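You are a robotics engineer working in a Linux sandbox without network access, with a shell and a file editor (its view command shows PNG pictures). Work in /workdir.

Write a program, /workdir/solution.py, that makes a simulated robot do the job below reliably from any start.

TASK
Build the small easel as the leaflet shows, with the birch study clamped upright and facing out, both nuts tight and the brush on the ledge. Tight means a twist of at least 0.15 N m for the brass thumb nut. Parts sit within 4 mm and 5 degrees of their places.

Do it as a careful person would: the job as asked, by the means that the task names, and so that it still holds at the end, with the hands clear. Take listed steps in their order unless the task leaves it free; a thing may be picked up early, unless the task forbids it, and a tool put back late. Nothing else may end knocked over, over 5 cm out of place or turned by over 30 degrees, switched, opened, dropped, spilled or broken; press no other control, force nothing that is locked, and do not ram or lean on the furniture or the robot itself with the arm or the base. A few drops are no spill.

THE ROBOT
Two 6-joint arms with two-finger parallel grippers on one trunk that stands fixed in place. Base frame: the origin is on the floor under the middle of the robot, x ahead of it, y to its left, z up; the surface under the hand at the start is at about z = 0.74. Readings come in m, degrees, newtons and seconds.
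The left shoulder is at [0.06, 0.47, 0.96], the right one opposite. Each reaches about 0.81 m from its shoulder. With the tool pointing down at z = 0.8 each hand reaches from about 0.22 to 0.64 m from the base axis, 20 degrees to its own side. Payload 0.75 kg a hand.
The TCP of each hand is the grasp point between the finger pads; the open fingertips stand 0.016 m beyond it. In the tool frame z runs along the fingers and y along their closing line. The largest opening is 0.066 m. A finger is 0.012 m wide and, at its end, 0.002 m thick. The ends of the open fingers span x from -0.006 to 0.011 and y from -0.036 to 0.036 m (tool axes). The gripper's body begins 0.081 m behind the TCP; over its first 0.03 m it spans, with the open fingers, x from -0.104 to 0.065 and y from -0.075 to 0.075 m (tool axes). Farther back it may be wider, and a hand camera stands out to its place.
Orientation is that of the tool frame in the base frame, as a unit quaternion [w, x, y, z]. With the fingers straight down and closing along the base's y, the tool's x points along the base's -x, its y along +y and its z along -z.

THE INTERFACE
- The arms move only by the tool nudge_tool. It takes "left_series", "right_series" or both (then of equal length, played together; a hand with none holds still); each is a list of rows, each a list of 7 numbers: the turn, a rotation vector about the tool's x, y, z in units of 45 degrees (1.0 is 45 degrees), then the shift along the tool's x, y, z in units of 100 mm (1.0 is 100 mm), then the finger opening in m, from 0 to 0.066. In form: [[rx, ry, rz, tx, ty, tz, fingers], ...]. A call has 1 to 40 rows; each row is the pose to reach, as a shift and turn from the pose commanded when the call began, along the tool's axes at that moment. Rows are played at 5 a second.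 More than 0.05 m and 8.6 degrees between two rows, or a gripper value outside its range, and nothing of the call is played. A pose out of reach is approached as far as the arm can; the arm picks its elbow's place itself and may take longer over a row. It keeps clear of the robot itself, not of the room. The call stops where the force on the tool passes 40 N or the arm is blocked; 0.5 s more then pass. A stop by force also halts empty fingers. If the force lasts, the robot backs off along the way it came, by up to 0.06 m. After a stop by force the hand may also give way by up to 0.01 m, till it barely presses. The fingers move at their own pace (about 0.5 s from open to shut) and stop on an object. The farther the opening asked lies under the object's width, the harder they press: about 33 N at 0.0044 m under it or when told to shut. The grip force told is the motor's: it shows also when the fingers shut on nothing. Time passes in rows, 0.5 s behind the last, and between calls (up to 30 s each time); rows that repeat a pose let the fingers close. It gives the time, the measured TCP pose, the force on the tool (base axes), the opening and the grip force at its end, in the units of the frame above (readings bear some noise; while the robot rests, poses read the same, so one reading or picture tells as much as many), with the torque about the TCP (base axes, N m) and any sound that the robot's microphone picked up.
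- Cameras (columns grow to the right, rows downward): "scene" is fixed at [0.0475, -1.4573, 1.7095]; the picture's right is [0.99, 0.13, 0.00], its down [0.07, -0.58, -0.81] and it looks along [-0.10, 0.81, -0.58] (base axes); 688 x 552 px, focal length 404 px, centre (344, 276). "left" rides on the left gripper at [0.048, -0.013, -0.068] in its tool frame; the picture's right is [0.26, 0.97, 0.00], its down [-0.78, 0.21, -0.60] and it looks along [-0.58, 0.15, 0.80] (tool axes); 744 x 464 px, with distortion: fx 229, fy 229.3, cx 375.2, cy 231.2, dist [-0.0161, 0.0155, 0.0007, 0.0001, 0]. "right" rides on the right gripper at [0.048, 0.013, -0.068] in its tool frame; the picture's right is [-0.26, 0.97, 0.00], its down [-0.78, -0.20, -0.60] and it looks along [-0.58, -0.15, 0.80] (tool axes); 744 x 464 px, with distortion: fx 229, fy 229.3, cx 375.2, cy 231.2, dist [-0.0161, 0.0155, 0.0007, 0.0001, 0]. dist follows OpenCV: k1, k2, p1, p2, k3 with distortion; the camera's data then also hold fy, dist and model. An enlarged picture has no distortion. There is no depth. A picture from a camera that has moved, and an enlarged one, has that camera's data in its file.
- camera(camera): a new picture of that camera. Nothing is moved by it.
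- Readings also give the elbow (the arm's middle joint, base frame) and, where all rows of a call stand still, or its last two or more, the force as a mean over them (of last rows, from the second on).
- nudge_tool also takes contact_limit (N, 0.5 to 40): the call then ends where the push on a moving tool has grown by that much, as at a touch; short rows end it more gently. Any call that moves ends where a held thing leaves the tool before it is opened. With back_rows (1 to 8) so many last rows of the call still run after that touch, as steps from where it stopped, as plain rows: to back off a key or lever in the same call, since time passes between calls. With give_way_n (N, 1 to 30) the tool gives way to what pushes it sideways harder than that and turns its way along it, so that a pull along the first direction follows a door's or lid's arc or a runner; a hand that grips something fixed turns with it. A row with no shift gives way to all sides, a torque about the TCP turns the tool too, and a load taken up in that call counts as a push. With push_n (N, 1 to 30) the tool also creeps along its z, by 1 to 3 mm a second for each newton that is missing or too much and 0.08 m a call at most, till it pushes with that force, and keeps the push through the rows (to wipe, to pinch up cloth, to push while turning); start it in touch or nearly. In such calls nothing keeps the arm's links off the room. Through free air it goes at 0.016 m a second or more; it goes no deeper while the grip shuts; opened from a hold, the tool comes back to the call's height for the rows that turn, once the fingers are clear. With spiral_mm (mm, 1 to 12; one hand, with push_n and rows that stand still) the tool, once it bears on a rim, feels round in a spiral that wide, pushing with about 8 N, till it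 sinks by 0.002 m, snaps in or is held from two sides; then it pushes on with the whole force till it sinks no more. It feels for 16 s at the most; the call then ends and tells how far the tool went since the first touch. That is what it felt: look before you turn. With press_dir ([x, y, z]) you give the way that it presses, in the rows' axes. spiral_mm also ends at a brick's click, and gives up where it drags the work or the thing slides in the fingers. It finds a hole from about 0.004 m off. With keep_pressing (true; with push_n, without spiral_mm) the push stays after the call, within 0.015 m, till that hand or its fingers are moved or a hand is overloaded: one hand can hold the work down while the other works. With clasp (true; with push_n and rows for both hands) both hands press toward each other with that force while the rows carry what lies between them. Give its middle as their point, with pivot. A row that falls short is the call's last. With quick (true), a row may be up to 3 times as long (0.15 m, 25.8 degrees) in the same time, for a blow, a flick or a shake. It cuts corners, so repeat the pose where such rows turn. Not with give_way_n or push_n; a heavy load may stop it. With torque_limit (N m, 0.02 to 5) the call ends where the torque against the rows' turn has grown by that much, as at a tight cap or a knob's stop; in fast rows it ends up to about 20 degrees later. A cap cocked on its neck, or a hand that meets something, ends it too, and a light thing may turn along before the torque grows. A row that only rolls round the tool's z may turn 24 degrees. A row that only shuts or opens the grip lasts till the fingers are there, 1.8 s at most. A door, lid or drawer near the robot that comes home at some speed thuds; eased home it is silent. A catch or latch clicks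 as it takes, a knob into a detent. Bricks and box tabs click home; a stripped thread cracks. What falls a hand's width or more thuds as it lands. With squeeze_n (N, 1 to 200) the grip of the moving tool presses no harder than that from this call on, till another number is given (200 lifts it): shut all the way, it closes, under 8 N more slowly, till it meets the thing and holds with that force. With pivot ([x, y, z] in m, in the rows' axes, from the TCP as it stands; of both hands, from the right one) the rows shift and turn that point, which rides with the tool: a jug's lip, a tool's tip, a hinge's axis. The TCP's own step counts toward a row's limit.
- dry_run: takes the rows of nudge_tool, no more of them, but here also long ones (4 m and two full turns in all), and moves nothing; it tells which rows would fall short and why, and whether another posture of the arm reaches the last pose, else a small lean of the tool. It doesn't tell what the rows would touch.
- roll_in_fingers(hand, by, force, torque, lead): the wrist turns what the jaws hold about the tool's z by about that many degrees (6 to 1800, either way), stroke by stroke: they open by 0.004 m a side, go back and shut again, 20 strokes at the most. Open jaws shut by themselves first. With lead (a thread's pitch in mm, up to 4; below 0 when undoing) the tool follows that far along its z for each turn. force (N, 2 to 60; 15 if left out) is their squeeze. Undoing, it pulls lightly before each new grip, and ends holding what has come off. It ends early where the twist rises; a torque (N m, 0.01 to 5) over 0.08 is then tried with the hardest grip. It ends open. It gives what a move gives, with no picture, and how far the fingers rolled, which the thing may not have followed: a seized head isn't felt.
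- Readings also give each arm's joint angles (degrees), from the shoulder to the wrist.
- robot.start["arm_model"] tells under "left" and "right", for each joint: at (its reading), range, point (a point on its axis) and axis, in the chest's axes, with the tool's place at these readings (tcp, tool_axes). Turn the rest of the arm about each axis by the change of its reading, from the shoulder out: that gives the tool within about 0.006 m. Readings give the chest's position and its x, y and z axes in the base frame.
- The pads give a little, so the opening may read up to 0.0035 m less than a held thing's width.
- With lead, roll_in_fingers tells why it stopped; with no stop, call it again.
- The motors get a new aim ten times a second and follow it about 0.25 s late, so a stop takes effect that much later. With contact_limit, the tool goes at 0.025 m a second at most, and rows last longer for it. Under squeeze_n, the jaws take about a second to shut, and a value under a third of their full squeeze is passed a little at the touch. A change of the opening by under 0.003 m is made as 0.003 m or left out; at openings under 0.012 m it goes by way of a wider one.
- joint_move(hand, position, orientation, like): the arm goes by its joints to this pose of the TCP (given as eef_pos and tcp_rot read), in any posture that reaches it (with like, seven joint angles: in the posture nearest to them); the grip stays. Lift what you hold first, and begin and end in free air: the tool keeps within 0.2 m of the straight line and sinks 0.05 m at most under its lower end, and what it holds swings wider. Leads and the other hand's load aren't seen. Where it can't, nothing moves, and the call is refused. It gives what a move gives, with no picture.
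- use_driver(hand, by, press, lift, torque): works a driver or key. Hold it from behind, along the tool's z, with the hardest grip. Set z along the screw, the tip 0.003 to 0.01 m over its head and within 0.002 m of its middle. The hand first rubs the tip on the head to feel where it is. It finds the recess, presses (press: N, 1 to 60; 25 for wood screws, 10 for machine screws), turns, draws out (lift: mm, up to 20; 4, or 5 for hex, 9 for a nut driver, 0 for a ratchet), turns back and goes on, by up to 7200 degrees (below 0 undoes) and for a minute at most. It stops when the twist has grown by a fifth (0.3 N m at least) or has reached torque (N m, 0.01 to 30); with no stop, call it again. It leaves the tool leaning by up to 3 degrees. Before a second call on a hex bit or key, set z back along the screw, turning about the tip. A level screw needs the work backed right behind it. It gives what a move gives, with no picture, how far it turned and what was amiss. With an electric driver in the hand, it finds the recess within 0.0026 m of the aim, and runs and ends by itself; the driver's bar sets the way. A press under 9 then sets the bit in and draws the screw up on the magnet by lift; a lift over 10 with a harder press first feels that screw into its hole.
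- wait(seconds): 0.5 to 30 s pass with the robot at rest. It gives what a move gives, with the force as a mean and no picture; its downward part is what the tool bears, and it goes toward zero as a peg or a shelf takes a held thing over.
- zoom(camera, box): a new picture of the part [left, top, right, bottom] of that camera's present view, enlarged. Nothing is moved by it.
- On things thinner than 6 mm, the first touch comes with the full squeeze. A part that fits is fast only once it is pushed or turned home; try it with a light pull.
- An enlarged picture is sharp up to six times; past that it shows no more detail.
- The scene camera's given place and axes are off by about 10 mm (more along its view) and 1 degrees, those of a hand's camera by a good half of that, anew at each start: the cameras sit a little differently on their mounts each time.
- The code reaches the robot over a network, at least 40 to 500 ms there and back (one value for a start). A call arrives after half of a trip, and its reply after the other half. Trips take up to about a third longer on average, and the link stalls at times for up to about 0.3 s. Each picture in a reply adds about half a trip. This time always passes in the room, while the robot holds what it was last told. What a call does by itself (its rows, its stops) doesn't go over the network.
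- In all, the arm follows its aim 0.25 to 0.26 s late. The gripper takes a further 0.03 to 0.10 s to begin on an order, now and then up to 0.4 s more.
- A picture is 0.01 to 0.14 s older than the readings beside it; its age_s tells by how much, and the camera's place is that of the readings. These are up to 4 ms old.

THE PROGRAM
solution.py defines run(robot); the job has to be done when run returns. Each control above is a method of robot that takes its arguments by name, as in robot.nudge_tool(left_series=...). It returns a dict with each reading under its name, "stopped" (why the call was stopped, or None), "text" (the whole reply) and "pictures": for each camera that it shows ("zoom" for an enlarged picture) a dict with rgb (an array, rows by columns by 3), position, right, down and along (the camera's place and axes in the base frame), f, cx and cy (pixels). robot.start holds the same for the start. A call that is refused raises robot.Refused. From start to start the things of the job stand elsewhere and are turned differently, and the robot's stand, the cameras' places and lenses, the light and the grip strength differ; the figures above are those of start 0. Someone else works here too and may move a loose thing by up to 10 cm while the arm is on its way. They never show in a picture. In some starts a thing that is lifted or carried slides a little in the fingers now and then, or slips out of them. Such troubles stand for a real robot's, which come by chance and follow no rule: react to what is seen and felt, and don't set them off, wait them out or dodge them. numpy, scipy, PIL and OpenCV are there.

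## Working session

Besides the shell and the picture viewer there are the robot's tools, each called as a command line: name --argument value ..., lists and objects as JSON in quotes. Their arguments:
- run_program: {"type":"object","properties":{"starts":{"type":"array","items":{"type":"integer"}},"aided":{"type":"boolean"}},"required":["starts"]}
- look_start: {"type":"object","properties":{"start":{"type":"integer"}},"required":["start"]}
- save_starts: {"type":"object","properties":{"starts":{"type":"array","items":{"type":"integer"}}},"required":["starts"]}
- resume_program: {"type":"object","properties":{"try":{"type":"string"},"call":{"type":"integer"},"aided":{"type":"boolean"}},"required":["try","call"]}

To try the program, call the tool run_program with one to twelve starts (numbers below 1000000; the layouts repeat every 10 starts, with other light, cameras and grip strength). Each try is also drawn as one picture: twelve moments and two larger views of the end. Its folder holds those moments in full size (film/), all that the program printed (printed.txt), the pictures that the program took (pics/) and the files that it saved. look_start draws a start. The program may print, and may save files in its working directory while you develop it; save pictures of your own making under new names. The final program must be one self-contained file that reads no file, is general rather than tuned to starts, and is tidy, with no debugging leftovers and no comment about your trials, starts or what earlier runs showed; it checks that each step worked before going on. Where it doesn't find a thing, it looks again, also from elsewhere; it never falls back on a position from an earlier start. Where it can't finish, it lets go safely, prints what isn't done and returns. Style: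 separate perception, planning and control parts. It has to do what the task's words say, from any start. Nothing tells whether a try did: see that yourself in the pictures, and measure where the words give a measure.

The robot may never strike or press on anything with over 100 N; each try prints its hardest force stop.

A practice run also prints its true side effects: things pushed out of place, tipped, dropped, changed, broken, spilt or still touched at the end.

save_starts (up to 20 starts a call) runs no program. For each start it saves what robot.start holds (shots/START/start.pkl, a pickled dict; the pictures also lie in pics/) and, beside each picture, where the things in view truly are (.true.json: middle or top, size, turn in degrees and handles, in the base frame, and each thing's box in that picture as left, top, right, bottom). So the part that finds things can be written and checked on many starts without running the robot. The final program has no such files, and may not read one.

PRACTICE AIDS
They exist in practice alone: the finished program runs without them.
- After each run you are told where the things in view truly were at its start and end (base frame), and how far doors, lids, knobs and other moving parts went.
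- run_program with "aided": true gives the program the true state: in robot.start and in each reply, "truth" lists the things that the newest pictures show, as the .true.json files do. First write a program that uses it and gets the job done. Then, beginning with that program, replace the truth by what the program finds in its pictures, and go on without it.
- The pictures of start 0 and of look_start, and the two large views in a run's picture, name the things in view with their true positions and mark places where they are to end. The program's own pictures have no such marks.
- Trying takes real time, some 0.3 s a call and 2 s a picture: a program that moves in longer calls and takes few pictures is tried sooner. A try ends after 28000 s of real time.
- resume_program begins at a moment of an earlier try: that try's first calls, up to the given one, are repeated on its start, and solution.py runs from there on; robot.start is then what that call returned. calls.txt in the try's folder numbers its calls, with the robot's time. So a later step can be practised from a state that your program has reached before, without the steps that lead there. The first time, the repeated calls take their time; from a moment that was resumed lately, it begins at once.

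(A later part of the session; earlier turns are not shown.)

```bash
cd /workdir; cat src/e_edges.py src/f_tracker.py src/g_finder.py
```

```text
# ============================================================================
# PERCEPTION 1: fitting a shape's edges to a picture
# ============================================================================


def ramp(value, low, high):
    return np.clip((value - low) / (high - low), 0.0, 1.0)


class Picture:
    """An undistorted picture with its pinhole model."""

    def __init__(self, data, tint=(0.0, 0.0)):
        self.f, self.centre = float(data["f"]), np.array([data["cx"], data["cy"]], float) - 0.5
        self.rgb = cv2.GaussianBlur(np.ascontiguousarray(data["rgb"], np.float32), (0, 0), 0.7)
        self.size = np.array(self.rgb.shape[1::-1])
        self.tint = np.array(tint, float)
        self.black = 0.25 * float(np.percentile(self.rgb[::4, ::4].max(axis=2), 90))

    def project(self, points):
        return points[..., :2] / np.maximum(points[..., 2:], 1e-4) * self.f + self.centre

    def contains(self, pixels, margin=0):
        return np.all((pixels >= margin) & (pixels <= self.size - 1 - margin), axis=-1)

    def sample(self, pixels):
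        """Colours at a two-dimensional array of pixels."""
        return cv2.remap(self.rgb, pixels.astype(np.float32), None, cv2.INTER_LINEAR, borderMode=cv2.BORDER_REPLICATE)

    def hues(self, colours):
        """Warmth and greenness, both zero for the work board's grey."""
        red, green, blue = np.moveaxis(np.log(colours + 6.0), -1, 0)
        return red - blue - self.tint[0], green - (red + blue) / 2 - self.tint[1]

    def looks_like(self, material, colours):
        """How well colours suit a material, from 0 to 1."""
        warmth, greenness = self.hues(colours)
        lit = ramp(colours.max(axis=-1), 0.6 * self.black, 1.3 * self.black)
        if material == "wood":
            return ramp(warmth, 0.18, 0.36)
        if material == "brass":
            return np.maximum(ramp(warmth, 0.2, 0.4), ramp(colours.min(axis=-1), 235, 250))
        if material == "teal":
            return ramp(-warmth, 0.2, 0.45) * ramp(greenness, 0.03, 0.15)
        if material == "board":
            return ramp(-np.abs(warmth), -0.25, -0.13) * ramp(-np.abs(greenness), -0.12, -0.07) * lit
        if material == "finger":
            return ramp(-colours.max(axis=-1), -2.4 * self.black, -1.4 * self.black) * ramp(-np.abs(warmth), -0.6, -0.4)
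        if material == "robot":
            return (1 - lit) * ramp(-warmth, -0.45, -0.3)
        return np.ones_like(warmth)


def hidden(points, solids):
    """Which points (camera axes) lie behind one of the convex solids (planes, camera axes)."""
    result = np.zeros(len(points), bool)
    for planes, centre, radius in solids:
        along = np.clip(points @ centre / np.einsum("ij,ij->i", points, points), 0, 1)
        near = np.flatnonzero(~result & (np.linalg.norm(points * along[:, None] - centre, axis=1) < radius))
        if len(near):
            rate = points[near] @ planes[:, :3].T
            rate[np.abs(rate) < 1e-9] = 1e-9
            reach = planes[:, 3] / rate
            enter = np.where(rate < 0, reach, 0.0).max(axis=1)
            leave = np.where(rate > 0, reach, 1.0).min(axis=1)
            result[near] = enter < leave
    return result


class Outline:
    """The edge points of a shape that a picture should show, at one pose of the shape."""

    def __init__(self, picture, shape, place, others=(), spacing=4.0):
        self.picture, self.shape = picture, shape
        eye = inv(place)[:3, 3]
        local, outward, against_air, seen = shape.contour(eye)
        points = apply(place, local)
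        pixels = picture.project(points)
        ahead = picture.project(points + shape.direction @ place[:3, :3].T * 1e-4) - pixels
        pace = np.linalg.norm(ahead, axis=1) * shape.pitch / 1e-4
        stride = np.maximum(1, np.round(spacing / np.maximum(pace, 0.05))).astype(int)
        seen &= (points[:, 2] > 0.012) & picture.contains(pixels, 4) & (shape.rank % stride == stride // 2)
        index = np.flatnonzero(seen)
        index = index[~hidden(points[index], list(others) + shape.solids_at(place))]
        self.index, self.pixels, self.points = index, pixels[index], points[index]
        self.against_air, self.edge = against_air[index], shape.edge[index]
        self.tangent = unit(ahead[index])
        normal = self.tangent[:, ::-1] * [1, -1]
        out = picture.project(self.points + outward[index] @ place[:3, :3].T * 1e-4) - self.pixels
        self.normal = normal * np.where(np.einsum("ij,ij->i", normal, out) < 0, -1, 1)[:, None]
        depth = self.points[:, 2:]
        slope = np.c_[self.normal, -np.einsum("ij,ij->i", self.normal, self.points[:, :2] / depth)]
        slope = (slope * picture.f / depth) @ place[:3, :3]
        self.jacobian = np.c_[slope, np.cross(local[index], slope)]
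        self.scale = picture.f / depth[:, 0]

    def __len__(self):
        return len(self.index)

    def search(self, reach, keep=4):
        """Finds the best steps in colour within reach pixels across each point."""
        picture, offsets = self.picture, np.arange(-reach - 4, reach + 5)
        line = self.pixels[:, None] + offsets[None, :, None] * self.normal[:, None]
        colours = sum(picture.sample(line + s * self.tangent[:, None]) for s in (-1.5, 0, 1.5)) / 3
        change = colours[:, 2:] - colours[:, :-2]
        grey = change.mean(axis=2)
        size = np.sqrt(grey ** 2 + 1.5 * ((change - grey[..., None]) ** 2).sum(axis=2))
        before, here, after = size[:, 2:-4], size[:, 3:-3], size[:, 4:-2]
        inner = (colours[:, 1:-7] + colours[:, 2:-6]) / 2
        outer = (colours[:, 6:-2] + colours[:, 7:-1]) / 2
        contrast = here / (colours[:, 4:-4].mean(axis=2) + 30)
        score = ramp(contrast, 0.02, 0.09) * (0.75 + 0.25 * ramp(contrast, 0.09, 0.3))
        score *= (here >= before) & (here > after) & picture.contains(line[:, 4:-4], 2)
        material = self.shape.material
        inside, outside = picture.looks_like(material, inner), picture.looks_like(material, outer)
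        if material == "finger":
            score *= inside * ramp(outer.mean(axis=2) / (inner.mean(axis=2) + 3), 1.15, 1.6)
        elif material != "any":
            beyond = 0.1 if material == "board" else 0.55
            score *= inside * np.where(self.against_air[:, None], 1 - (1 - beyond) * outside, 0.4 + 0.6 * outside)
        if material not in ("finger", "any"):
            score *= 1 - 0.7 * picture.looks_like("robot", outer)
        fine = 0.5 * (before - after) / np.minimum(before - 2 * here + after, -1e-6)
        best = np.argsort(-score, axis=1)[:, :keep]
        self.offset = np.take_along_axis(offsets[4:-4] + np.clip(fine, -0.5, 0.5), best, axis=1)
        self.score = np.take_along_axis(score, best, axis=1)
        return self

    def match(self, twist, tolerance):
        """For each point the nearest step's offset, and how well it agrees."""
        miss = self.offset - (self.jacobian @ twist)[:, None]
        width = np.hypot(tolerance, self.scale * self.shape.slack[self.index])[:, None]
        agree = self.score * np.exp(-0.5 * (miss / width) ** 2)
        best = agree.argmax(axis=1)[:, None]
        return np.take_along_axis(self.offset, best, axis=1)[:, 0], np.take_along_axis(agree, best, axis=1)[:, 0]

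    def weights(self, agree):
        """Inverse variances; the points of one edge share its error."""
        count = np.bincount(self.edge, agree)[self.edge]
        shared = 0.25 ** 2 + (self.scale * self.shape.slack[self.index]) ** 2
        return agree / (0.5 ** 2 + count * shared)

    def guesses(self, root, reach, rng):
        """Twists that explain the steps well, drawn from the covariance root @ root.T."""
        basis, grid = self.jacobian @ root, np.arange(-reach, reach + 1)
        rows = np.arange(len(self))[:: max(1, len(self) // 160)]
        basis, miss = basis[rows], self.offset[rows, :, None] - grid
        width = max(1.5, reach / 8)
        trials = rng.normal(size=(2500, 6)) * 1.2
        trials[0] = 0
        curvature = basis.T @ basis / len(rows)
        while True:
            table = (self.score[rows, :, None] * np.exp(-0.5 * (miss / width) ** 2)).max(axis=1)
            table[:, [0, -1]] = 0
            at = np.clip(np.rint(trials @ basis.T), -reach, reach).astype(int) + reach
            value = table[np.arange(len(rows)), at].mean(axis=1) - 0.004 * (trials ** 2).sum(axis=1)
            order = np.argsort(-value)[:300]
            moves, leaders = trials[order] @ basis.T, []
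            free = np.ones(len(order), bool)
            while free.any() and len(leaders) < 12:
                first = np.flatnonzero(free)[0]
                leaders.append(trials[order[first]])
                free &= np.sqrt(((moves - moves[first]) ** 2).mean(axis=1)) > 1.5 * width
            if width <= 1.5:
                return [root @ leader for leader in leaders[:3]]
            step = np.linalg.cholesky(np.linalg.inv(np.eye(6) * 2 + curvature * 4 / width ** 2))
            noise = rng.normal(size=(len(leaders), 150, 6)) @ step.T
            noise[:, 0] = 0
            trials = (np.array(leaders)[:, None] + noise).reshape(-1, 6)
            width = max(1.5, width * 0.65)


class Fit:
    """A shape's pose in a camera's axes, as the edges and a prior guess give it."""

    def __init__(self, picture, shape, prior, covariance, others, start, tolerances):
        self.place, self.quality, self.count, self.value = start, 0.0, 0, -1.0
        stiffness = np.linalg.inv(covariance)
        for tolerance in tolerances:
            self.outline = outline = Outline(picture, shape, self.place, others)
            self.count = len(outline)
            if self.count < 6:
                return
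            outline.search(int(3 + 2 * tolerance))
            back, twist = to_twist(inv(self.place) @ prior), np.zeros(6)
            for _ in range(4):
                offset, agree = outline.match(twist, tolerance)
                weighted = outline.jacobian.T * outline.weights(agree)
                self.information, pull = weighted @ outline.jacobian, weighted @ offset
                twist = np.linalg.solve(self.information + stiffness, pull + stiffness @ back)
            self.place = self.place @ from_twist(twist)
            self.pull = pull - self.information @ twist
        self.agree = outline.match(twist, 1.0)[1]
        self.quality = float(np.average(self.agree, weights=np.bincount(outline.edge)[outline.edge] ** -0.4))
        self.surprise = float((twist - back) @ stiffness @ (twist - back))
        self.value = self.quality - 0.003 * self.surprise


def fit_shape(picture, shape, prior, covariance, others=()):
    """The best Fit near the prior pose, or None where too little of the shape is in view."""
    outline = Outline(picture, shape, prior, others)
    if len(outline) < 8:
        return None
    covariance = covariance + spread(0.02, 0.005)
    root = np.linalg.cholesky(covariance)
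    doubt = float(np.percentile(np.linalg.norm(outline.jacobian @ root, axis=1), 80))
    if doubt < 1.2:
        fits = [Fit(picture, shape, prior, covariance, others, prior, (1.8, 0.9))]
    else:
        reach = int(min(3 * doubt + 4, 70))
        twists = outline.search(reach, keep=6).guesses(root, reach, np.random.default_rng(0))
        steps = (4.0, 2.5, 1.5, 0.9) if doubt > 5 else (2.5, 1.5, 0.9)
        fits = [Fit(picture, shape, prior, covariance, others, prior @ from_twist(t), steps) for t in twists]
    best = max(fits, key=lambda fit: fit.value * min(1.0, fit.count / (0.7 * len(outline))))
    best.doubt = doubt
    return best if best.count >= 6 else None


# ============================================================================
# PERCEPTION 2: keeping track of the parts and of the arms' own errors
# ============================================================================

JOINT_ERROR = np.array([0.8, 0.8, 0.8, 2.0, 1.5, 2.0])
WOBBLE = spread(0.35, 0.08)
FIT_FLOOR = spread(0.12, 0.07)


class Tracker:
    """A Kalman filter over a tree of poses. Each arm is a chain of root, joints, tool (named by its side)
    and camera. A part hangs on the room, on the base or on the tool that holds it."""

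    def __init__(self, chest):
        self.parent, self.local, self.slot, self.lever = {}, {}, {}, {}
        self.covariance = np.zeros((0, 0))
        self.readings = {side: np.zeros(6) for side in SIDES}
        self.offsets = {side: np.zeros(6) for side in SIDES}
        self.opening = {side: FULLY_OPEN for side in SIDES}
        self.add("trunk", "room", shift(*chest), spread((0.1, 0.1, 8), 0.05))
        for side in SIDES:
            self.add(side + " root", "trunk", SHOULDERS[side], spread(3, 0.25))
            self.add(side + " joints", side + " root", np.eye(4), np.diag(np.radians(JOINT_ERROR) ** 2))
            self.add(side, side + " joints", np.eye(4), WOBBLE)
            self.add(side + " camera", side, MOUNTS[side], spread((3.5, 3.5, 6), 0.6))

    def add(self, name, parent, local, covariance):
        """Enters a pose, and forgets what was known of it."""
        if name not in self.slot:
            self.slot[name] = slice(len(self.covariance), len(self.covariance) + 6)
            self.covariance = np.pad(self.covariance, (0, 6))
        slot = self.slot[name]
        self.covariance[slot], self.covariance[:, slot] = 0, 0
        self.covariance[slot, slot] = covariance
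        self.parent[name], self.local[name] = parent, local

    def forget(self, name):
        self.parent.pop(name, None)

    def knows(self, name):
        return name in self.parent

    def parts(self):
        return [name for name in self.parent if kind(name) in SHAPES]

    def children(self, parent):
        return [name for name in self.parts() if self.parent[name] == parent]

    def held(self, side):
        return next(iter(self.children(side)), None)

    def place(self, name):
        return np.eye(4) if name == "room" else self.place(self.parent[name]) @ self.local[name]

    def angles(self, side):
        """The true joint angles."""
        return self.readings[side] + self.offsets[side]

    def linkage(self, side):
        return Linkage(self.place(side + " root"))

    def slope(self, name):
        """The twist of a pose for each error in the filter."""
        if name == "room":
            return np.zeros((6, len(self.covariance)))
        slope = adjoint(inv(self.local[name])) @ self.slope(self.parent[name])
        slope[:, self.slot[name]] += self.lever.get(name, np.eye(6))
        return slope

    def between(self, frame, name):
        """The pose of name in the axes of frame, and its slope."""
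        relative = inv(self.place(frame)) @ self.place(name)
        return relative, self.slope(name) - adjoint(inv(relative)) @ self.slope(frame)

    def belief(self, frame, name):
        """The pose of name in the axes of frame, and its covariance."""
        relative, slope = self.between(frame, name)
        return relative, slope @ self.covariance @ slope.T

    def attach(self, name, parent):
        self.local[name], slope = self.between(parent, name)
        change = np.eye(len(self.covariance))
        change[self.slot[name]] = slope
        self.parent[name], self.covariance = parent, change @ self.covariance @ change.T

    def loosen(self, name, covariance):
        self.covariance[self.slot[name], self.slot[name]] += covariance

    def moved(self, side, readings):
        """Takes new joint readings. The tool's small unexplained error fades as the arm moves on."""
        keep, slot = np.exp(-np.sqrt(np.abs(readings - self.readings[side]).max() / 25)), self.slot[side]
        self.covariance[slot] *= keep
        self.covariance[:, slot] *= keep
        self.loosen(side, (1 - keep ** 2) * WOBBLE)
        self.local[side], self.readings[side] = blend(np.eye(4), self.local[side], keep), readings
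        self.bend(side)

    def bend(self, side):
        self.local[side + " joints"], self.lever[side + " joints"] = ARM.tool(self.angles(side)), ARM.jacobian(self.angles(side))

    def step(self, change):
        for name in self.parent:
            if name in self.lever:
                self.offsets[kind(name)] += np.degrees(change[self.slot[name]])
                self.bend(kind(name))
            else:
                self.local[name] = self.local[name] @ from_twist(change[self.slot[name]])

    def correct(self, frame, name, place, information, pull=np.zeros(6)):
        """Takes a measurement of name in the axes of frame. Its cost for a twist t
        from place is t @ information @ t / 2 - pull @ t."""
        total = np.zeros(len(self.covariance))
        for _ in range(3):
            relative, slope = self.between(frame, name)
            miss = to_twist(inv(place) @ relative) - slope @ total
            gain = self.covariance @ slope.T @ np.linalg.inv(np.eye(6) + information @ slope @ self.covariance @ slope.T)
            change = gain @ (pull - information @ miss) - total
            self.step(change)
            total += change
        self.covariance = self.covariance - gain @ information @ slope @ self.covariance
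        self.covariance = (self.covariance + self.covariance.T) / 2

    def take(self, frame, name, fit):
        """Takes a Fit, trusting it no further than FIT_FLOOR."""
        soften = np.linalg.inv(np.eye(6) + fit.information @ FIT_FLOOR)
        self.correct(frame, name, fit.place, soften @ fit.information, soften @ fit.pull)

    def assume(self, frame, name, place, covariance, axes=np.eye(4)):
        """Takes it that name lies at place, within a covariance given in axes (a pose in those of name)."""
        back = adjoint(inv(axes))
        self.correct(frame, name, place, back.T @ np.linalg.inv(covariance) @ back)


# ============================================================================
# PERCEPTION 3: searching a picture for a part that lies about
# ============================================================================

CELL = 0.0025
SEARCH_CORNER, SEARCH_CELLS = np.array([0.2, -0.65]), (260, 500)


def silhouette(picture, shape, place, grow=0):
    """The pixels that a shape covers at a pose in the camera's axes."""
    mask = np.zeros(picture.rgb.shape[:2], np.uint8)
    for corners in apply(place, shape.corners):
        if corners[:, 2].min() > 0.004:
            hull = cv2.convexHull(np.clip(picture.project(corners), -5000, 5000).astype(np.int32))
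            cv2.fillConvexPoly(mask, hull, 1)
    return cv2.dilate(mask, np.ones((2 * grow + 1,) * 2, np.uint8)).astype(bool)


def evidence_of(picture, name, explained):
    """How far each pixel speaks for the part's colour. Hidden and explained pixels say little."""
    material = shape_of(name).material
    if material == "any":
        value = 1 - picture.looks_like("board", picture.rgb)
    else:
        value = picture.looks_like(material, picture.rgb)
    if material in ("wood", "brass"):
        warmth, greenness = picture.hues(picture.rgb)
        light = ramp(greenness / np.maximum(warmth, 0.1), -0.08, 0.06)
        value = value * (1 - 0.7 * light if name == "mast" else 0.3 + 0.7 * light)
    value = np.maximum(value, 0.3 * picture.looks_like("robot", picture.rgb))
    return np.where(explained, 0.15, value).astype(np.float32)


def from_above(picture, camera, image, height):
    """An image as it would lie on a level plane: rows run along y and columns along x."""
    to_camera = inv(camera) @ shift(*SEARCH_CORNER, height)
    lens = np.array([[picture.f, 0, picture.centre[0]], [0, picture.f, picture.centre[1]], [0, 0, 1]])
    mapping = lens @ to_camera[:3, [0, 1, 3]] @ np.diag([CELL, CELL, 1])
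    image = cv2.GaussianBlur(image, (0, 0), max(0.5, 0.4 * CELL * picture.f / abs(camera[2, 3] - height)))
    plane = cv2.warpPerspective(image, mapping, SEARCH_CELLS, flags=cv2.INTER_LINEAR | cv2.WARP_INVERSE_MAP, borderValue=0.3)
    columns, rows = np.meshgrid(*map(np.arange, SEARCH_CELLS))
    return np.where(mapping[2, 0] * columns + mapping[2, 1] * rows + mapping[2, 2] > 0.02, plane, 0.3).astype(np.float32)


def footprint(name, place):
    """A template that rewards the part's footprint and punishes a band round it."""
    shape, fine = shape_of(name), 3
    half = int(np.linalg.norm(shape.size) / 2 / CELL) + 6
    inside = np.zeros((fine * (2 * half + 1),) * 2, np.uint8)
    if kind(name) == "nut":
        cv2.circle(inside, (len(inside) // 2,) * 2, int(0.45 * shape.size[0] / CELL * fine), 1, -1)
    else:
        for corners in apply(place, shape.corners):
            cv2.fillConvexPoly(inside, cv2.convexHull(np.rint(corners[:, :2] / CELL * fine + len(inside) // 2).astype(np.int32)), 1)
    away = cv2.distanceTransform(1 - inside, cv2.DIST_L2, 3) * CELL / fine
    band = (away > 0.004) & (away < 0.011)
    template = (inside / inside.sum() - 0.7 * band / band.sum()).astype(np.float32)
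    return cv2.resize(template, (2 * half + 1,) * 2, interpolation=cv2.INTER_AREA) * fine ** 2


def candidates(picture, camera, name, explained, ways, zone):
    """Poses in the room at which the part may lie, the best first. zone marks the cells to be searched."""
    evidence, found = evidence_of(picture, name, explained), []
    count = 1 if kind(name) == "nut" else 4 * int(max(9, 90 * shape_of(name).size.max()))
    for way in ways:
        raised = 0.006 * (name == "brush")
        height = 2 * (middle_of(name, laid(name, way))[2] - BOARD_TOP)
        low, high = (from_above(picture, camera, evidence, BOARD_TOP + raised + share * height) for share in (0.2, 0.6))
        plane, peaks = np.minimum(low, high), []
        for yaw in np.arange(count) * 360 / count:
            score = cv2.filter2D(plane, -1, footprint(name, laid(name, rz(yaw) @ way)), borderType=cv2.BORDER_REPLICATE) * zone
            for _ in range(3):
                _, best, _, cell = cv2.minMaxLoc(score)
                peaks.append((best, yaw, SEARCH_CORNER + CELL * np.array(cell)))
                cv2.circle(score, cell, 10, 0, -1)
        kept = []
        for best, yaw, spot in sorted(peaks, key=lambda peak: -peak[0]):
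            if best > 0.42 and all(np.linalg.norm(spot - other) > 0.03 or abs(wrap(yaw - turned)) > 50 for _, turned, other in kept):
                kept.append((best, yaw, spot))
        found += [(best, shift(z=raised) @ laid(name, rz(yaw) @ way, *spot)) for best, yaw, spot in kept]
    return [place for _, place in sorted(found, key=lambda entry: -entry[0])]


def cells_over(board, margin):
    """The search cells on a board's pose and up to margin round it; all of them for None."""
    cells = np.stack(np.meshgrid(*map(np.arange, SEARCH_CELLS)), axis=-1) * CELL + SEARCH_CORNER
    if board is None:
        return np.ones(cells.shape[:2], np.float32)
    return np.all(np.abs((cells - board[:2, 3]) @ board[:2, :2]) < BOARD_HALF + margin, axis=-1).astype(np.float32)


def leaning_nuts(place):
    """A nut that rolled off the board's edge may lean any way."""
    middle = middle_of("nut", place)
    turns = [rz(yaw) @ ry(tilt) for tilt in (30, 55, 80, 105, 130) for yaw in range(0, 360, 30)] + [rx(180)]
    return [pose(rotation, middle - 0.003 * EZ) @ shift(*-SHAPES["nut"].centre) for rotation in turns]


def flat_near(name, place):
    """The nearest pose in which the part lies flat on the board."""
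    up = place[2, :3]
    axis = place[:3, np.abs(up).argmax()] * np.sign(up[np.abs(up).argmax()])
    level = turn(unit(np.cross(axis, EZ)) * angle_between(axis, EZ)) @ place
    return laid(name, level, *middle_of(name, place)[:2])
```

```bash
cd /workdir; cat src/h_eyes.py src/i_space.py src/j_grasps.py
```

```text
# ============================================================================
# PERCEPTION 4: looking through the hands' cameras
# ============================================================================

FAIR, GOOD = 0.5, 0.72


class Eyes:
    """Takes pictures, and brings what they show into the tracker."""

    def __init__(self, robot, tracker):
        self.robot, self.tracker = robot, tracker
        self.lens = {side: Picture(robot.start["pictures"][side]) for side in SIDES}
        self.tint = {side: np.zeros(2) for side in SIDES}

    def picture(self, side, points=None):
        """A picture that is enlarged on some points of the room, or the whole view."""
        lens = self.lens[side]
        middle, half = lens.size / 2, lens.size / 2
        if points is not None:
            seen = apply(inv(self.tracker.place(side + " camera")), np.reshape(points, (-1, 3)))
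            pixels = np.clip(lens.project(seen), 0, lens.size)
            low, high = pixels.min(axis=0) - 8, pixels.max(axis=0) + 8
            half = half * np.clip(((high - low) / lens.size).max(), 1 / 6, 1)
            middle = np.clip((low + high) / 2, half, lens.size - half)
        reply = self.robot.zoom(camera=side, box=[int(round(v)) for v in np.r_[middle - half, middle + half]])
        return Picture(reply["pictures"]["zoom"], self.tint[side])

    def bodies(self, side, without=()):
        """All that can hide a part from a camera: shapes and their poses in the camera's axes."""
        tracker, bodies = self.tracker, []
        for name in tracker.parts():
            if name not in without:
                bodies.append((shape_of(name), tracker.place(name)))
        for arm in SIDES:
            bodies.append((finger_shadows(round(1000 * tracker.opening[arm])), tracker.place(arm)))
        frames = tracker.linkage(OTHER[side]).frames(tracker.angles(OTHER[side]))
        bodies += [(HANDS[OTHER[side]], frames[6]), (LINKS[1], frames[1]), (LINKS[2], frames[2])]
        back = inv(tracker.place(side + " camera"))
        return [(shape, back @ place) for shape, place in bodies]

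    def shadows(self, side, name):
        return [solid for shape, place in self.bodies(side, (name,)) for solid in shape.solids_at(place, 0.0003)]

    def calibrate(self, side):
        """Learns how the camera is mounted from the ends of its own fingers."""
        tracker, camera = self.tracker, side + " camera"
        tips = finger_tips(tracker.opening[side])
        picture = self.picture(side, apply(tracker.place(side), tips.corners * [1.5, 1.25, 1]))
        fit = fit_shape(picture, tips, *tracker.belief(camera, side))
        if fit and fit.quality > GOOD:
            tracker.take(camera, side, fit)
            return True
        return False

    def balance(self, side, picture):
        """Takes the board's colour as grey from now on."""
        grid = np.stack(np.meshgrid(*(np.linspace(-0.9, 0.9, 30) * half for half in BOARD_HALF), [0]), axis=-1).reshape(-1, 3)
        points = apply(self.tracker.belief(side + " camera", "board")[0], grid)
        points = points[(points[:, 2] > 0.05) & picture.contains(picture.project(points), 2)]
        points = points[~hidden(points, self.shadows(side, "board"))]
        if len(points) > 100:
            self.tint[side] = picture.tint = picture.tint + np.median(picture.hues(picture.sample(picture.project(points)[None])[0]), axis=1)

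    def fit(self, side, picture, name, slack=np.zeros((6, 6))):
        prior, covariance = self.tracker.belief(side + " camera", name)
        return fit_shape(picture, shape_of(name), prior, covariance + slack, self.shadows(side, name))

    def slacks(self, name):
        """How far a part may have got from where it was: a little, and more."""
        shape, tracker = shape_of(name), self.tracker
        parent = tracker.parent[name]
        if parent in SIDES:
            tool = inv(tracker.local[name])
            carry = adjoint(tool @ shift(*PINCH))
            return [carry @ spread(*wide) @ carry.T for wide in (((1.2, 0.2, 1.2), (0.6, 2, 0.6)), ((5, 1, 5), (3, 9, 3)))]
        if parent == "base":
            return [shape.spread(0.3, 0.3), shape.spread(3, 3)]
        room = inv(tracker.place(name))
        if name in ("base", "board"):
            return [shape.spread((0.5, 0.5, 0), (0, 0, 0.2), room), shape.spread((7, 7, 0), (0, 0, 4), room)]
        return [shape.spread((1.5, 1.5, 0.1), (0.1, 0.1, 1), room), shape.spread((8, 8, 3), (5, 5, 8), room)]

    def measure(self, side, picture, name, disturbed=True):
        """Refines a part's pose. Gives the Fit, or None where too little of the part is in view."""
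        slacks = self.slacks(name) if disturbed else [np.zeros((6, 6))] + self.slacks(name)[1:]
        best, used = self.fit(side, picture, name, slacks[0]), slacks[0]
        if best is None or best.count < 12:
            return None
        if best.quality < (GOOD if disturbed else FAIR):
            wide = self.fit(side, picture, name, slacks[1])
            if wide and wide.quality > best.quality + 0.1 and wide.count > 0.6 * best.count:
                best, used = wide, slacks[1]
        if best.quality > FAIR:
            self.tracker.loosen(name, used)
            self.tracker.take(side + " camera", name, best)
        return best

    def look(self, side, names, points=None):
        """Measures the named parts in a new picture, and the base and the board where it shows them."""
        picture = self.picture(side, points)
        for name in ("base", "board"):
            if name not in names and self.tracker.knows(name):
                self.measure(side, picture, name, disturbed=False)
        return [self.measure(side, picture, name) for name in names]

    def whole(self, name, grow=0.008):
        """Points of the room that enclose a part."""
        shape = shape_of(name)
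        corners = shape.corners.reshape(-1, 3)
        return apply(self.tracker.place(name), corners + np.sign(corners - shape.centre) * grow)

    def rest(self, name):
        """Tells the tracker that a part lies flat, where it seems to and is well on the board."""
        tracker = self.tracker
        place = tracker.place(name)
        flat, middle = flat_near(name, place), middle_of(name, place)
        inside = name in ("base", "board") or np.all(np.abs(apply(inv(tracker.place("board")), middle)[:2]) < BOARD_HALF - 0.03)
        rise = abs(middle_of(name, flat)[2] - middle[2])
        if name != "brush" and inside and (name == "base" or apart(flat, place)[1] < 6 and rise < 0.005):
            axes = pose(inv(flat), shape_of(name).centre)
            tracker.assume("room", name, flat, spread((200, 200, 0.25), (0.12, 0.12, 200)), axes)

    def identify(self, side, name, guesses):
        """Enlarges the spot of some guesses (poses in the room) and enters the one that fits, if any does."""
        tracker, shape, camera = self.tracker, shape_of(name), side + " camera"
        reach = np.array(list(itertools.product((-0.012, 0.012), repeat=3)))
        picture = self.picture(side, apply(guesses[0], shape.corners).reshape(-1, 1, 3) + reach)
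        back, others = inv(tracker.place(camera)), self.shadows(side, name)
        doubt = shape.spread(8 if name == "base" else 3.5, 3 if shape.size.max() > 0.1 else 8)

        def best_of(places):
            fits = [fit_shape(picture, shape, back @ place, doubt, others) for place in places]
            whole = [fit for fit in fits if fit and fit.count > 0.45 * len(Outline(picture, shape, fit.place))
                     and picture.contains(picture.project(apply(fit.place, shape.corners))).mean() > 0.7]
            return max(whole, key=lambda fit: fit.quality, default=None)

        fit = best_of(guesses)
        if kind(name) == "nut" and not (fit and fit.quality > GOOD):
            fit = best_of(guesses + leaning_nuts(guesses[0]))
        if not (fit and fit.quality > FAIR):
            return False
        tracker.add(name, "room", tracker.place(camera) @ fit.place, shape.spread(40, 10))
        tracker.take(camera, name, fit)
        self.rest(name)
        return True

    def search(self, side, picture, name, thorough):
        """Looks for a part anywhere in a picture: lying in its usual way or, if thorough, in any."""
        tracker, ways = self.tracker, WAYS_TO_LIE[kind(name)]
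        explained = np.zeros(picture.rgb.shape[:2], bool)
        for shape, place in self.bodies(side, (name, "board")):
            explained |= silhouette(picture, shape, place, 2)
        board = tracker.place("board") if tracker.knows("board") else None
        if board is not None:
            explained |= silhouette(picture, FITTINGS, tracker.belief(side + " camera", "board")[0], 2)
        zone = cells_over(board, 0.05 if thorough or kind(name) == "nut" else 0.015)
        guesses = candidates(picture, tracker.place(side + " camera"), name, explained, ways if thorough else ways[:1], zone)
        for _ in range(3):
            if not guesses:
                break
            near = [np.linalg.norm(middle_of(name, guess)[:2] - middle_of(name, guesses[0])[:2]) < 0.03 for guess in guesses]
            if self.identify(side, name, list(itertools.compress(guesses, near))[:8]):
                return True
            guesses = [guess for guess, tried in zip(guesses, near) if not tried]
        return False

    def survey(self, side, wanted, thorough=False, points=None):
        """Measures all known parts in one picture and searches it for the wanted ones."""
        tracker, picture = self.tracker, self.picture(side, points)
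        if not tracker.knows("base"):
            if not self.search(side, picture, "base", False):
                return
            tracker.add("board", "room", tracker.place("base") @ BOARD_FROM_BASE, spread((12, 12, 0.05), (0.02, 0.02, 2)))
        self.balance(side, picture)
        for name in ["base", "board"] + [name for name in tracker.children("room") if name not in ("base", "board")]:
            self.measure(side, picture, name, disturbed=False)
        for name in wanted:
            if not tracker.knows(name):
                in_holder = name == "study" and self.identify(side, name, [tracker.place("board") @ HOLDER])
                if not in_holder and (thorough or name != "study"):
                    self.search(side, picture, name, thorough)


# ============================================================================
# PLANNING 1: keeping clear of things. A body is a shape with its pose.
# ============================================================================

PATH_GAP, WORK_GAP, FAR = 0.014, 0.0015, 0.045
LEVERS = np.array([0.6, 0.6, 0.45, 0.2, 0.25, 0.15]) * np.pi / 180
ROBOT_AND_TABLE = solid_boxes(
    ((-400, 200), span(620), (-260, -120)), ((-100, 50), span(80), (-120, 1100)), ((200, 1500), span(1500), (-320, -220)),
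    *(((-40, 150), span(90, y), (-120, -75)) for y in (470, -470)))
BEYOND_BOARD = solid_boxes(
    ((230, 600), span(900), (-11, 110)), ((280, 600), span(900), (100, 300)),
    *((span(250), span(300, y), (-11, 55)) for y in (730, -730)))


def separation(frames, halves, other_frames, other_halves):
    """For pairs of boxes a lower bound of their distance; below zero where they overlap."""
    back = np.swapaxes(frames[..., :3, :3], -1, -2)
    turned = back @ other_frames[..., :3, :3]
    offset = (back @ (other_frames[..., :3, 3:] - frames[..., :3, 3:]))
    size, mine, theirs = np.abs(turned), halves[..., :, None], other_halves[..., None, :]
    own_faces = np.abs(offset) - mine - (size * theirs).sum(axis=-1, keepdims=True)
    other_faces = np.abs((turned * offset).sum(axis=-2, keepdims=True)) - theirs - (size * mine).sum(axis=-2, keepdims=True)
    a, b = [1, 2, 0], [2, 0, 1]
    edges = np.abs(offset[..., b, :] * turned[..., a, :] - offset[..., a, :] * turned[..., b, :])
    edges -= mine[..., a, :] * size[..., b, :] + mine[..., b, :] * size[..., a, :]
    edges -= theirs[..., a] * size[..., b] + theirs[..., b] * size[..., a]
    edges = np.where(size < 0.999, edges / np.sqrt(np.maximum(1 - size ** 2, 1e-4)), -1)
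    return np.maximum.reduce([part.max(axis=(-1, -2)) for part in (own_faces, other_faces, edges)])


class Obstacles:
    """The blocks of some bodies that stand still."""

    def __init__(self, bodies):
        self.frames = np.concatenate([place @ shape.frames for shape, place in bodies])
        self.halves = np.concatenate([shape.halves for shape, _ in bodies])
        self.low, self.high = self.bounds(self.frames, self.halves)

    @staticmethod
    def bounds(frames, halves):
        extent = (np.abs(frames[..., :3, :3]) * halves[..., None, :]).sum(axis=-1)
        return frames[..., :3, 3] - extent, frames[..., :3, 3] + extent

    def gaps(self, frames, halves, far=FAR):
        """For each row of moving blocks, the least distance to an obstacle, up to far."""
        low, high = self.bounds(frames, halves)
        low, high, result = low - far, high + far, np.full(len(frames), far)
        row, fixed = np.nonzero(np.all((low.min(axis=1)[:, None] < self.high) & (high.max(axis=1)[:, None] > self.low), axis=-1))
        pair, block = np.nonzero(np.all((low[row] < self.high[fixed, None]) & (high[row] > self.low[fixed, None]), axis=-1))
        row, fixed = row[pair], fixed[pair]
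        np.minimum.at(result, row, separation(frames[row, block], halves[block], self.frames[fixed], self.halves[fixed]))
        return result

    def gaps_of(self, shape, places, far=FAR):
        return self.gaps(places[:, None] @ shape.frames, shape.halves, far)

    def hand_gaps(self, side, tools, openings, far=FAR):
        """The least distance of a hand for each of its poses."""
        hand, fingers = HANDS[side], finger_blocks(0)
        slid = np.tile(fingers.frames, (len(tools), 1, 1, 1))
        slid[..., 1, 3] += np.sign(fingers.frames[:, 1, 3]) * np.reshape(openings, (-1, 1)) / 2
        frames = np.concatenate([tools[:, None] @ hand.frames, tools[:, None] @ slid], axis=1)
        return self.gaps(frames, np.vstack([hand.halves + 0.003, fingers.halves]), far)


def arm_bodies(linkage, side, angles, opening):
    frames = linkage.frames(angles)
    return [(LINKS[1], frames[1]), (LINKS[2], frames[2]), (HANDS[side], frames[6]), (finger_blocks(round(1000 * opening)), frames[6])]


class Space:
    """The room that one arm has among some bodies. Its load is a shape with its pose in the tool's axes."""

    def __init__(self, linkage, side, bodies, load=None):
        self.linkage, self.side, self.load, self.obstacles = linkage, side, load, Obstacles(bodies)

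    def gaps(self, angles, openings, far=FAR):
        """The least distance of the arm and its load for each posture."""
        openings, result = np.broadcast_to(openings, len(angles)), [np.zeros(0)]
        for start in range(0, len(angles), 200):
            frames, around = self.linkage.frames(angles[start:start + 200]), self.obstacles
            links = np.concatenate([frames[:, k, None] @ shape.frames for k, shape in LINKS.items()], axis=1)
            sizes = np.vstack([shape.halves for shape in LINKS.values()])
            gaps = [around.hand_gaps(self.side, frames[:, 6], openings[start:start + 200], far), around.gaps(links, sizes + 0.008, far)]
            outer, outer_sizes = HANDS[self.side].frames[-1:], HANDS[self.side].halves[-1:]
            if self.load:
                shape, place = self.load
                gaps.append(around.gaps_of(shape, frames[:, 6] @ place, far))
                outer, outer_sizes = np.vstack([outer, place @ shape.frames]), np.vstack([outer_sizes, shape.halves + 0.012])
            own = separation((frames[:, 6, None] @ outer)[:, :, None], outer_sizes[:, None], links[:, None], sizes[None])
            result.append(np.minimum.reduce(gaps + [own.min(axis=(1, 2)) + 0.008]))
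        return np.concatenate(result)

    def cost_along(self, lines, openings, most=3000):
        """The cost of moving the tool along each line of poses: infinite where it cannot."""
        angles = self.linkage.solve(lines)
        cost = strain(angles).max(axis=1)
        cost[np.nan_to_num(np.abs(np.diff(angles, axis=1))).max(axis=(1, 2)) > 25] = np.inf
        cost[np.argsort(cost)[most:]] = np.inf
        least, openings = np.full(len(lines), 0.01), np.broadcast_to(openings, len(lines))
        for k in range(lines.shape[1]):
            alive = np.flatnonzero(np.isfinite(cost) & (least > WORK_GAP))
            least[alive] = np.minimum(least[alive], self.gaps(angles[alive, k], openings[alive], 0.01))
        return np.where(least > WORK_GAP, cost + 0.002 / np.maximum(least, WORK_GAP) - 0.2, np.inf)

    def route(self, start, goal, opening):
        """Closely spaced postures from start to goal with their gaps, or None."""
        ends = np.array([start, goal])
        end_gaps = self.gaps(ends, opening)

        def leg(a, b):
            path = np.linspace(a, b, 2 + int(np.abs(b - a) @ LEVERS / 0.014))
            needed = (end_gaps - 0.001 + 0.12 * (np.abs(path[:, None] - ends) @ LEVERS)).min(axis=1)
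            gaps = self.gaps(path, opening)
            return (path, gaps) if np.all(gaps > np.minimum(needed, PATH_GAP)) else None

        legs, rng = [leg(start, goal)], np.random.default_rng(0)
        for width in (0.6, 1, 1.5, 2.2):
            if all(legs):
                break
            nodes = start + (goal - start) * np.clip(rng.uniform(-0.4, 1.4, (200, 1)), 0, 1)
            nodes += rng.normal((0, -8, 0, 0, 0, 0), (10, 12, 14, 20, 18, 20), (200, 6)) * width * rng.uniform(0.2, 1, (200, 1))
            nodes = np.clip(nodes, LOWEST, HIGHEST)
            legs = self.search(np.vstack([ends, nodes[self.gaps(nodes, opening) > PATH_GAP + 0.006]]), leg)
        return tuple(np.concatenate(part) for part in zip(*legs)) if all(legs) else None

    @staticmethod
    def search(nodes, leg):
        """The shortest chain of free legs from the first node to the second."""
        lengths = np.linalg.norm((nodes[:, None] - nodes) * LEVERS, axis=-1)
        lengths, tried = lengths + 0.3 * lengths ** 2 + 0.02, {}
        while len(tried) < 120:
            before, chain = dijkstra(lengths, indices=1, return_predecessors=True)[1], [0]
            while chain[-1] > 1 or len(chain) == 1:
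                chain.append(before[chain[-1]])
            if chain[-1] < 0:
                break
            pairs = list(zip(chain, chain[1:]))
            for a, b in pairs:
                if (a, b) not in tried:
                    tried[a, b] = leg(nodes[a], nodes[b])
                if not tried[a, b]:
                    lengths[a, b] = lengths[b, a] = 0
                    break
            else:
                return [tried[pair] for pair in pairs]
        return [None]


# ============================================================================
# PLANNING 2: where each part goes, and the ways to hold it
# ============================================================================

# seats: poses in the sockets' axes. rise: the height over its seat at which the part first meets the easel.
# drop: the height at which it is let go. alike: turns that leave it the same. mass: in kilograms.
Fitting = collections.namedtuple("Fitting", "seats rise drop alike mass")
HALF_TURNS = [np.eye(4), rz(180)]
FITTINGS_OF = {
    "upright": Fitting([shift(0, y, -SOCKET_DEPTH) for y in (POST_GAP, -POST_GAP)], SOCKET_DEPTH, 0, HALF_TURNS, 0.04),
    "ledge": Fitting([np.eye(4)], 0.201, 0, [np.eye(4)], 0.11),
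    "mast": Fitting([shift(z=-SOCKET_DEPTH)], SOCKET_DEPTH + 0.0135, 0, HALF_TURNS, 0.05),
    "study": Fitting([shift(-0.0148, 0, 0.0135)], 0.007, 0, [np.eye(4)], 0.1),
    "clamp": Fitting([shift(z=0.1385)], 0.0815, 0, HALF_TURNS, 0.035),
    "rail": Fitting([shift(z=0.175)], 0.045, 0, HALF_TURNS, 0.045),
    "nut": Fitting([shift(0, y, 0.189) for y in (POST_GAP, -POST_GAP)], 0.012, 0, [rz(a) for a in range(0, 360, 15)], 0.05),
    "brush": Fitting([shift(-0.0322, 0, 0.0189)], 0.008, 0.007, [ry(a) for a in range(0, 360, 15)], 0.01),
}
STAND_OFF, LIFT, HOVER = 0.05, 0.05, 0.03


class Grasps:
    """Poses of the tool in a part's axes, the part's width between the fingers, and a cost for each."""

    def __init__(self, poses, widths, costs):
        self.poses, self.widths, self.costs = np.array(poses), np.array(widths), np.array(costs)
        self.openings = np.minimum(self.widths + 0.013, FULLY_OPEN)

    def __len__(self):
        return len(self.poses)

    def __getitem__(self, index):
        index = np.atleast_1d(index)
        return Grasps(self.poses[index], self.widths[index], self.costs[index])

    def best(self, costs, count):
        """The cheapest, at these further costs."""
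        total = self.costs + costs
        order = np.argsort(total, kind="stable")[:min(count, np.isfinite(total).sum())]
        return Grasps(self.poses[order], self.widths[order], total[order])


def pinches(closing, width, points, step=15, cost=0.0, skews=(0,), pinch=PINCH):
    """Grasps from all round a closing line, either way up. Width and points are in millimetres."""
    across = unit(np.cross(closing, EX if abs(closing[2]) > 0.9 else EZ))
    first = pose(np.c_[across, closing, np.cross(across, closing)], (0, 0, 0))
    return [(shift(*np.array(point) / 1000) @ first @ ry(angle) @ rx(slant) @ flip @ shift(*-pinch), width / 1000, cost + (slant / 9) ** 2)
            for point in points for angle in np.arange(0, 360, step) for slant in skews for flip in HALF_TURNS]


def grasp_table(part):
    if part in ("upright", "mast"):
        points = [(0, 0, z) for z in range(45, 200 if part == "upright" else 240, 20)]
        return pinches(EX, 16, points) + pinches(EY, 18, points)
    if part == "ledge":
        return (pinches(EX, 58, [(-13.85, y, 7.5) for y in (0, 35, -35, 70, -70, 90, -90, 96, -96)], 7.5)
                + pinches(EZ, 20.5, [(-30, 0, 10.25)], cost=1) + pinches(EZ, 13.5, [(6, 35, 6.75), (6, -35, 6.75)], cost=1))
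    if part == "study":
        points = [(0, y, z) for y in (-83.5, 83.5) for z in (63, 90, 113)] + [(0, y, 110) for y in (-35, 0, 35)]
        return pinches(EX, 12, points, 10, skews=(0, 6, -6, 12, -12))
    if part == "clamp":
        return pinches(EY, 50, [(0, 0, 9)], 7.5) + pinches(EX, 56, [(0, 0, 9)], 7.5, cost=0.3)
    if part == "rail":
        return (pinches(EX, 30, [(0, y, 7.5) for y in (0, 25, -25, 50, -50, 78, -78)], 10)
                + pinches(EZ, 14, [(0, 35, 7), (0, -35, 7)], cost=1))
    if part == "nut":
        return [grasp for a in range(0, 180, 15) for grasp in pinches(rz(a)[:3, 0], 24.2, [(0, 0, 8)], pinch=PINCH * EZ)]
    if part == "brush":
        return [grasp for a in range(0, 180, 15) for grasp in pinches(ry(a)[:3, 0], 10.6, [(0, 0, 0)])]
    return pinches(EY, 24, [(x, -107, 17) for x in range(-78, 50, 12)], 10)


@functools.lru_cache(maxsize=None)
def grasps_of(part):
    """The grasps in which the open hand clears the part. Their cost is the twist of its weight on the fingers."""
    grasps, itself = Grasps(*zip(*grasp_table(part))), Obstacles([(SHAPES[part], np.eye(4))])
    gaps = [itself.hand_gaps(side, grasps.poses @ shift(z=-back), grasps.openings, 0.003) for side, back in zip(SIDES, (0, 0.025))]
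    levers = apply_each(inv(grasps.poses), SHAPES[part].centre) - PINCH
    twist = np.hypot(levers[:, 0], levers[:, 2]) * 9.8 * (FITTINGS_OF[part].mass if part in FITTINGS_OF else 0.6)
    return grasps.best(np.where(np.min(gaps, axis=0) > 0.001, twist / 0.06, np.inf), len(grasps))


def coaxial(grasps):
    """Which grasps hold a nut straight from above, so that the tool's roll turns it."""
    return (grasps.poses[:, 2, 2] < -np.cos(np.radians(8))) & (np.linalg.norm(grasps.poses[:, :2, 3], axis=1) < 0.004)


def lines_of(places, grasps, lift):
    """For each place and grasp the tool's poses: from the top of the lift down to the grasp, and back from it."""
    tools = places[None, :, None] @ grasps.poses[:, None, None]
    count = 1 + int(np.ceil(np.linalg.norm(lift) / 0.025))
    raised = np.array([shift(*lift * share) for share in np.linspace(1, 0, count)]) @ tools
    backed = tools @ np.array([shift(z=-STAND_OFF * share) for share in (0.5, 1)])
    return np.concatenate([raised, backed], axis=2)
```

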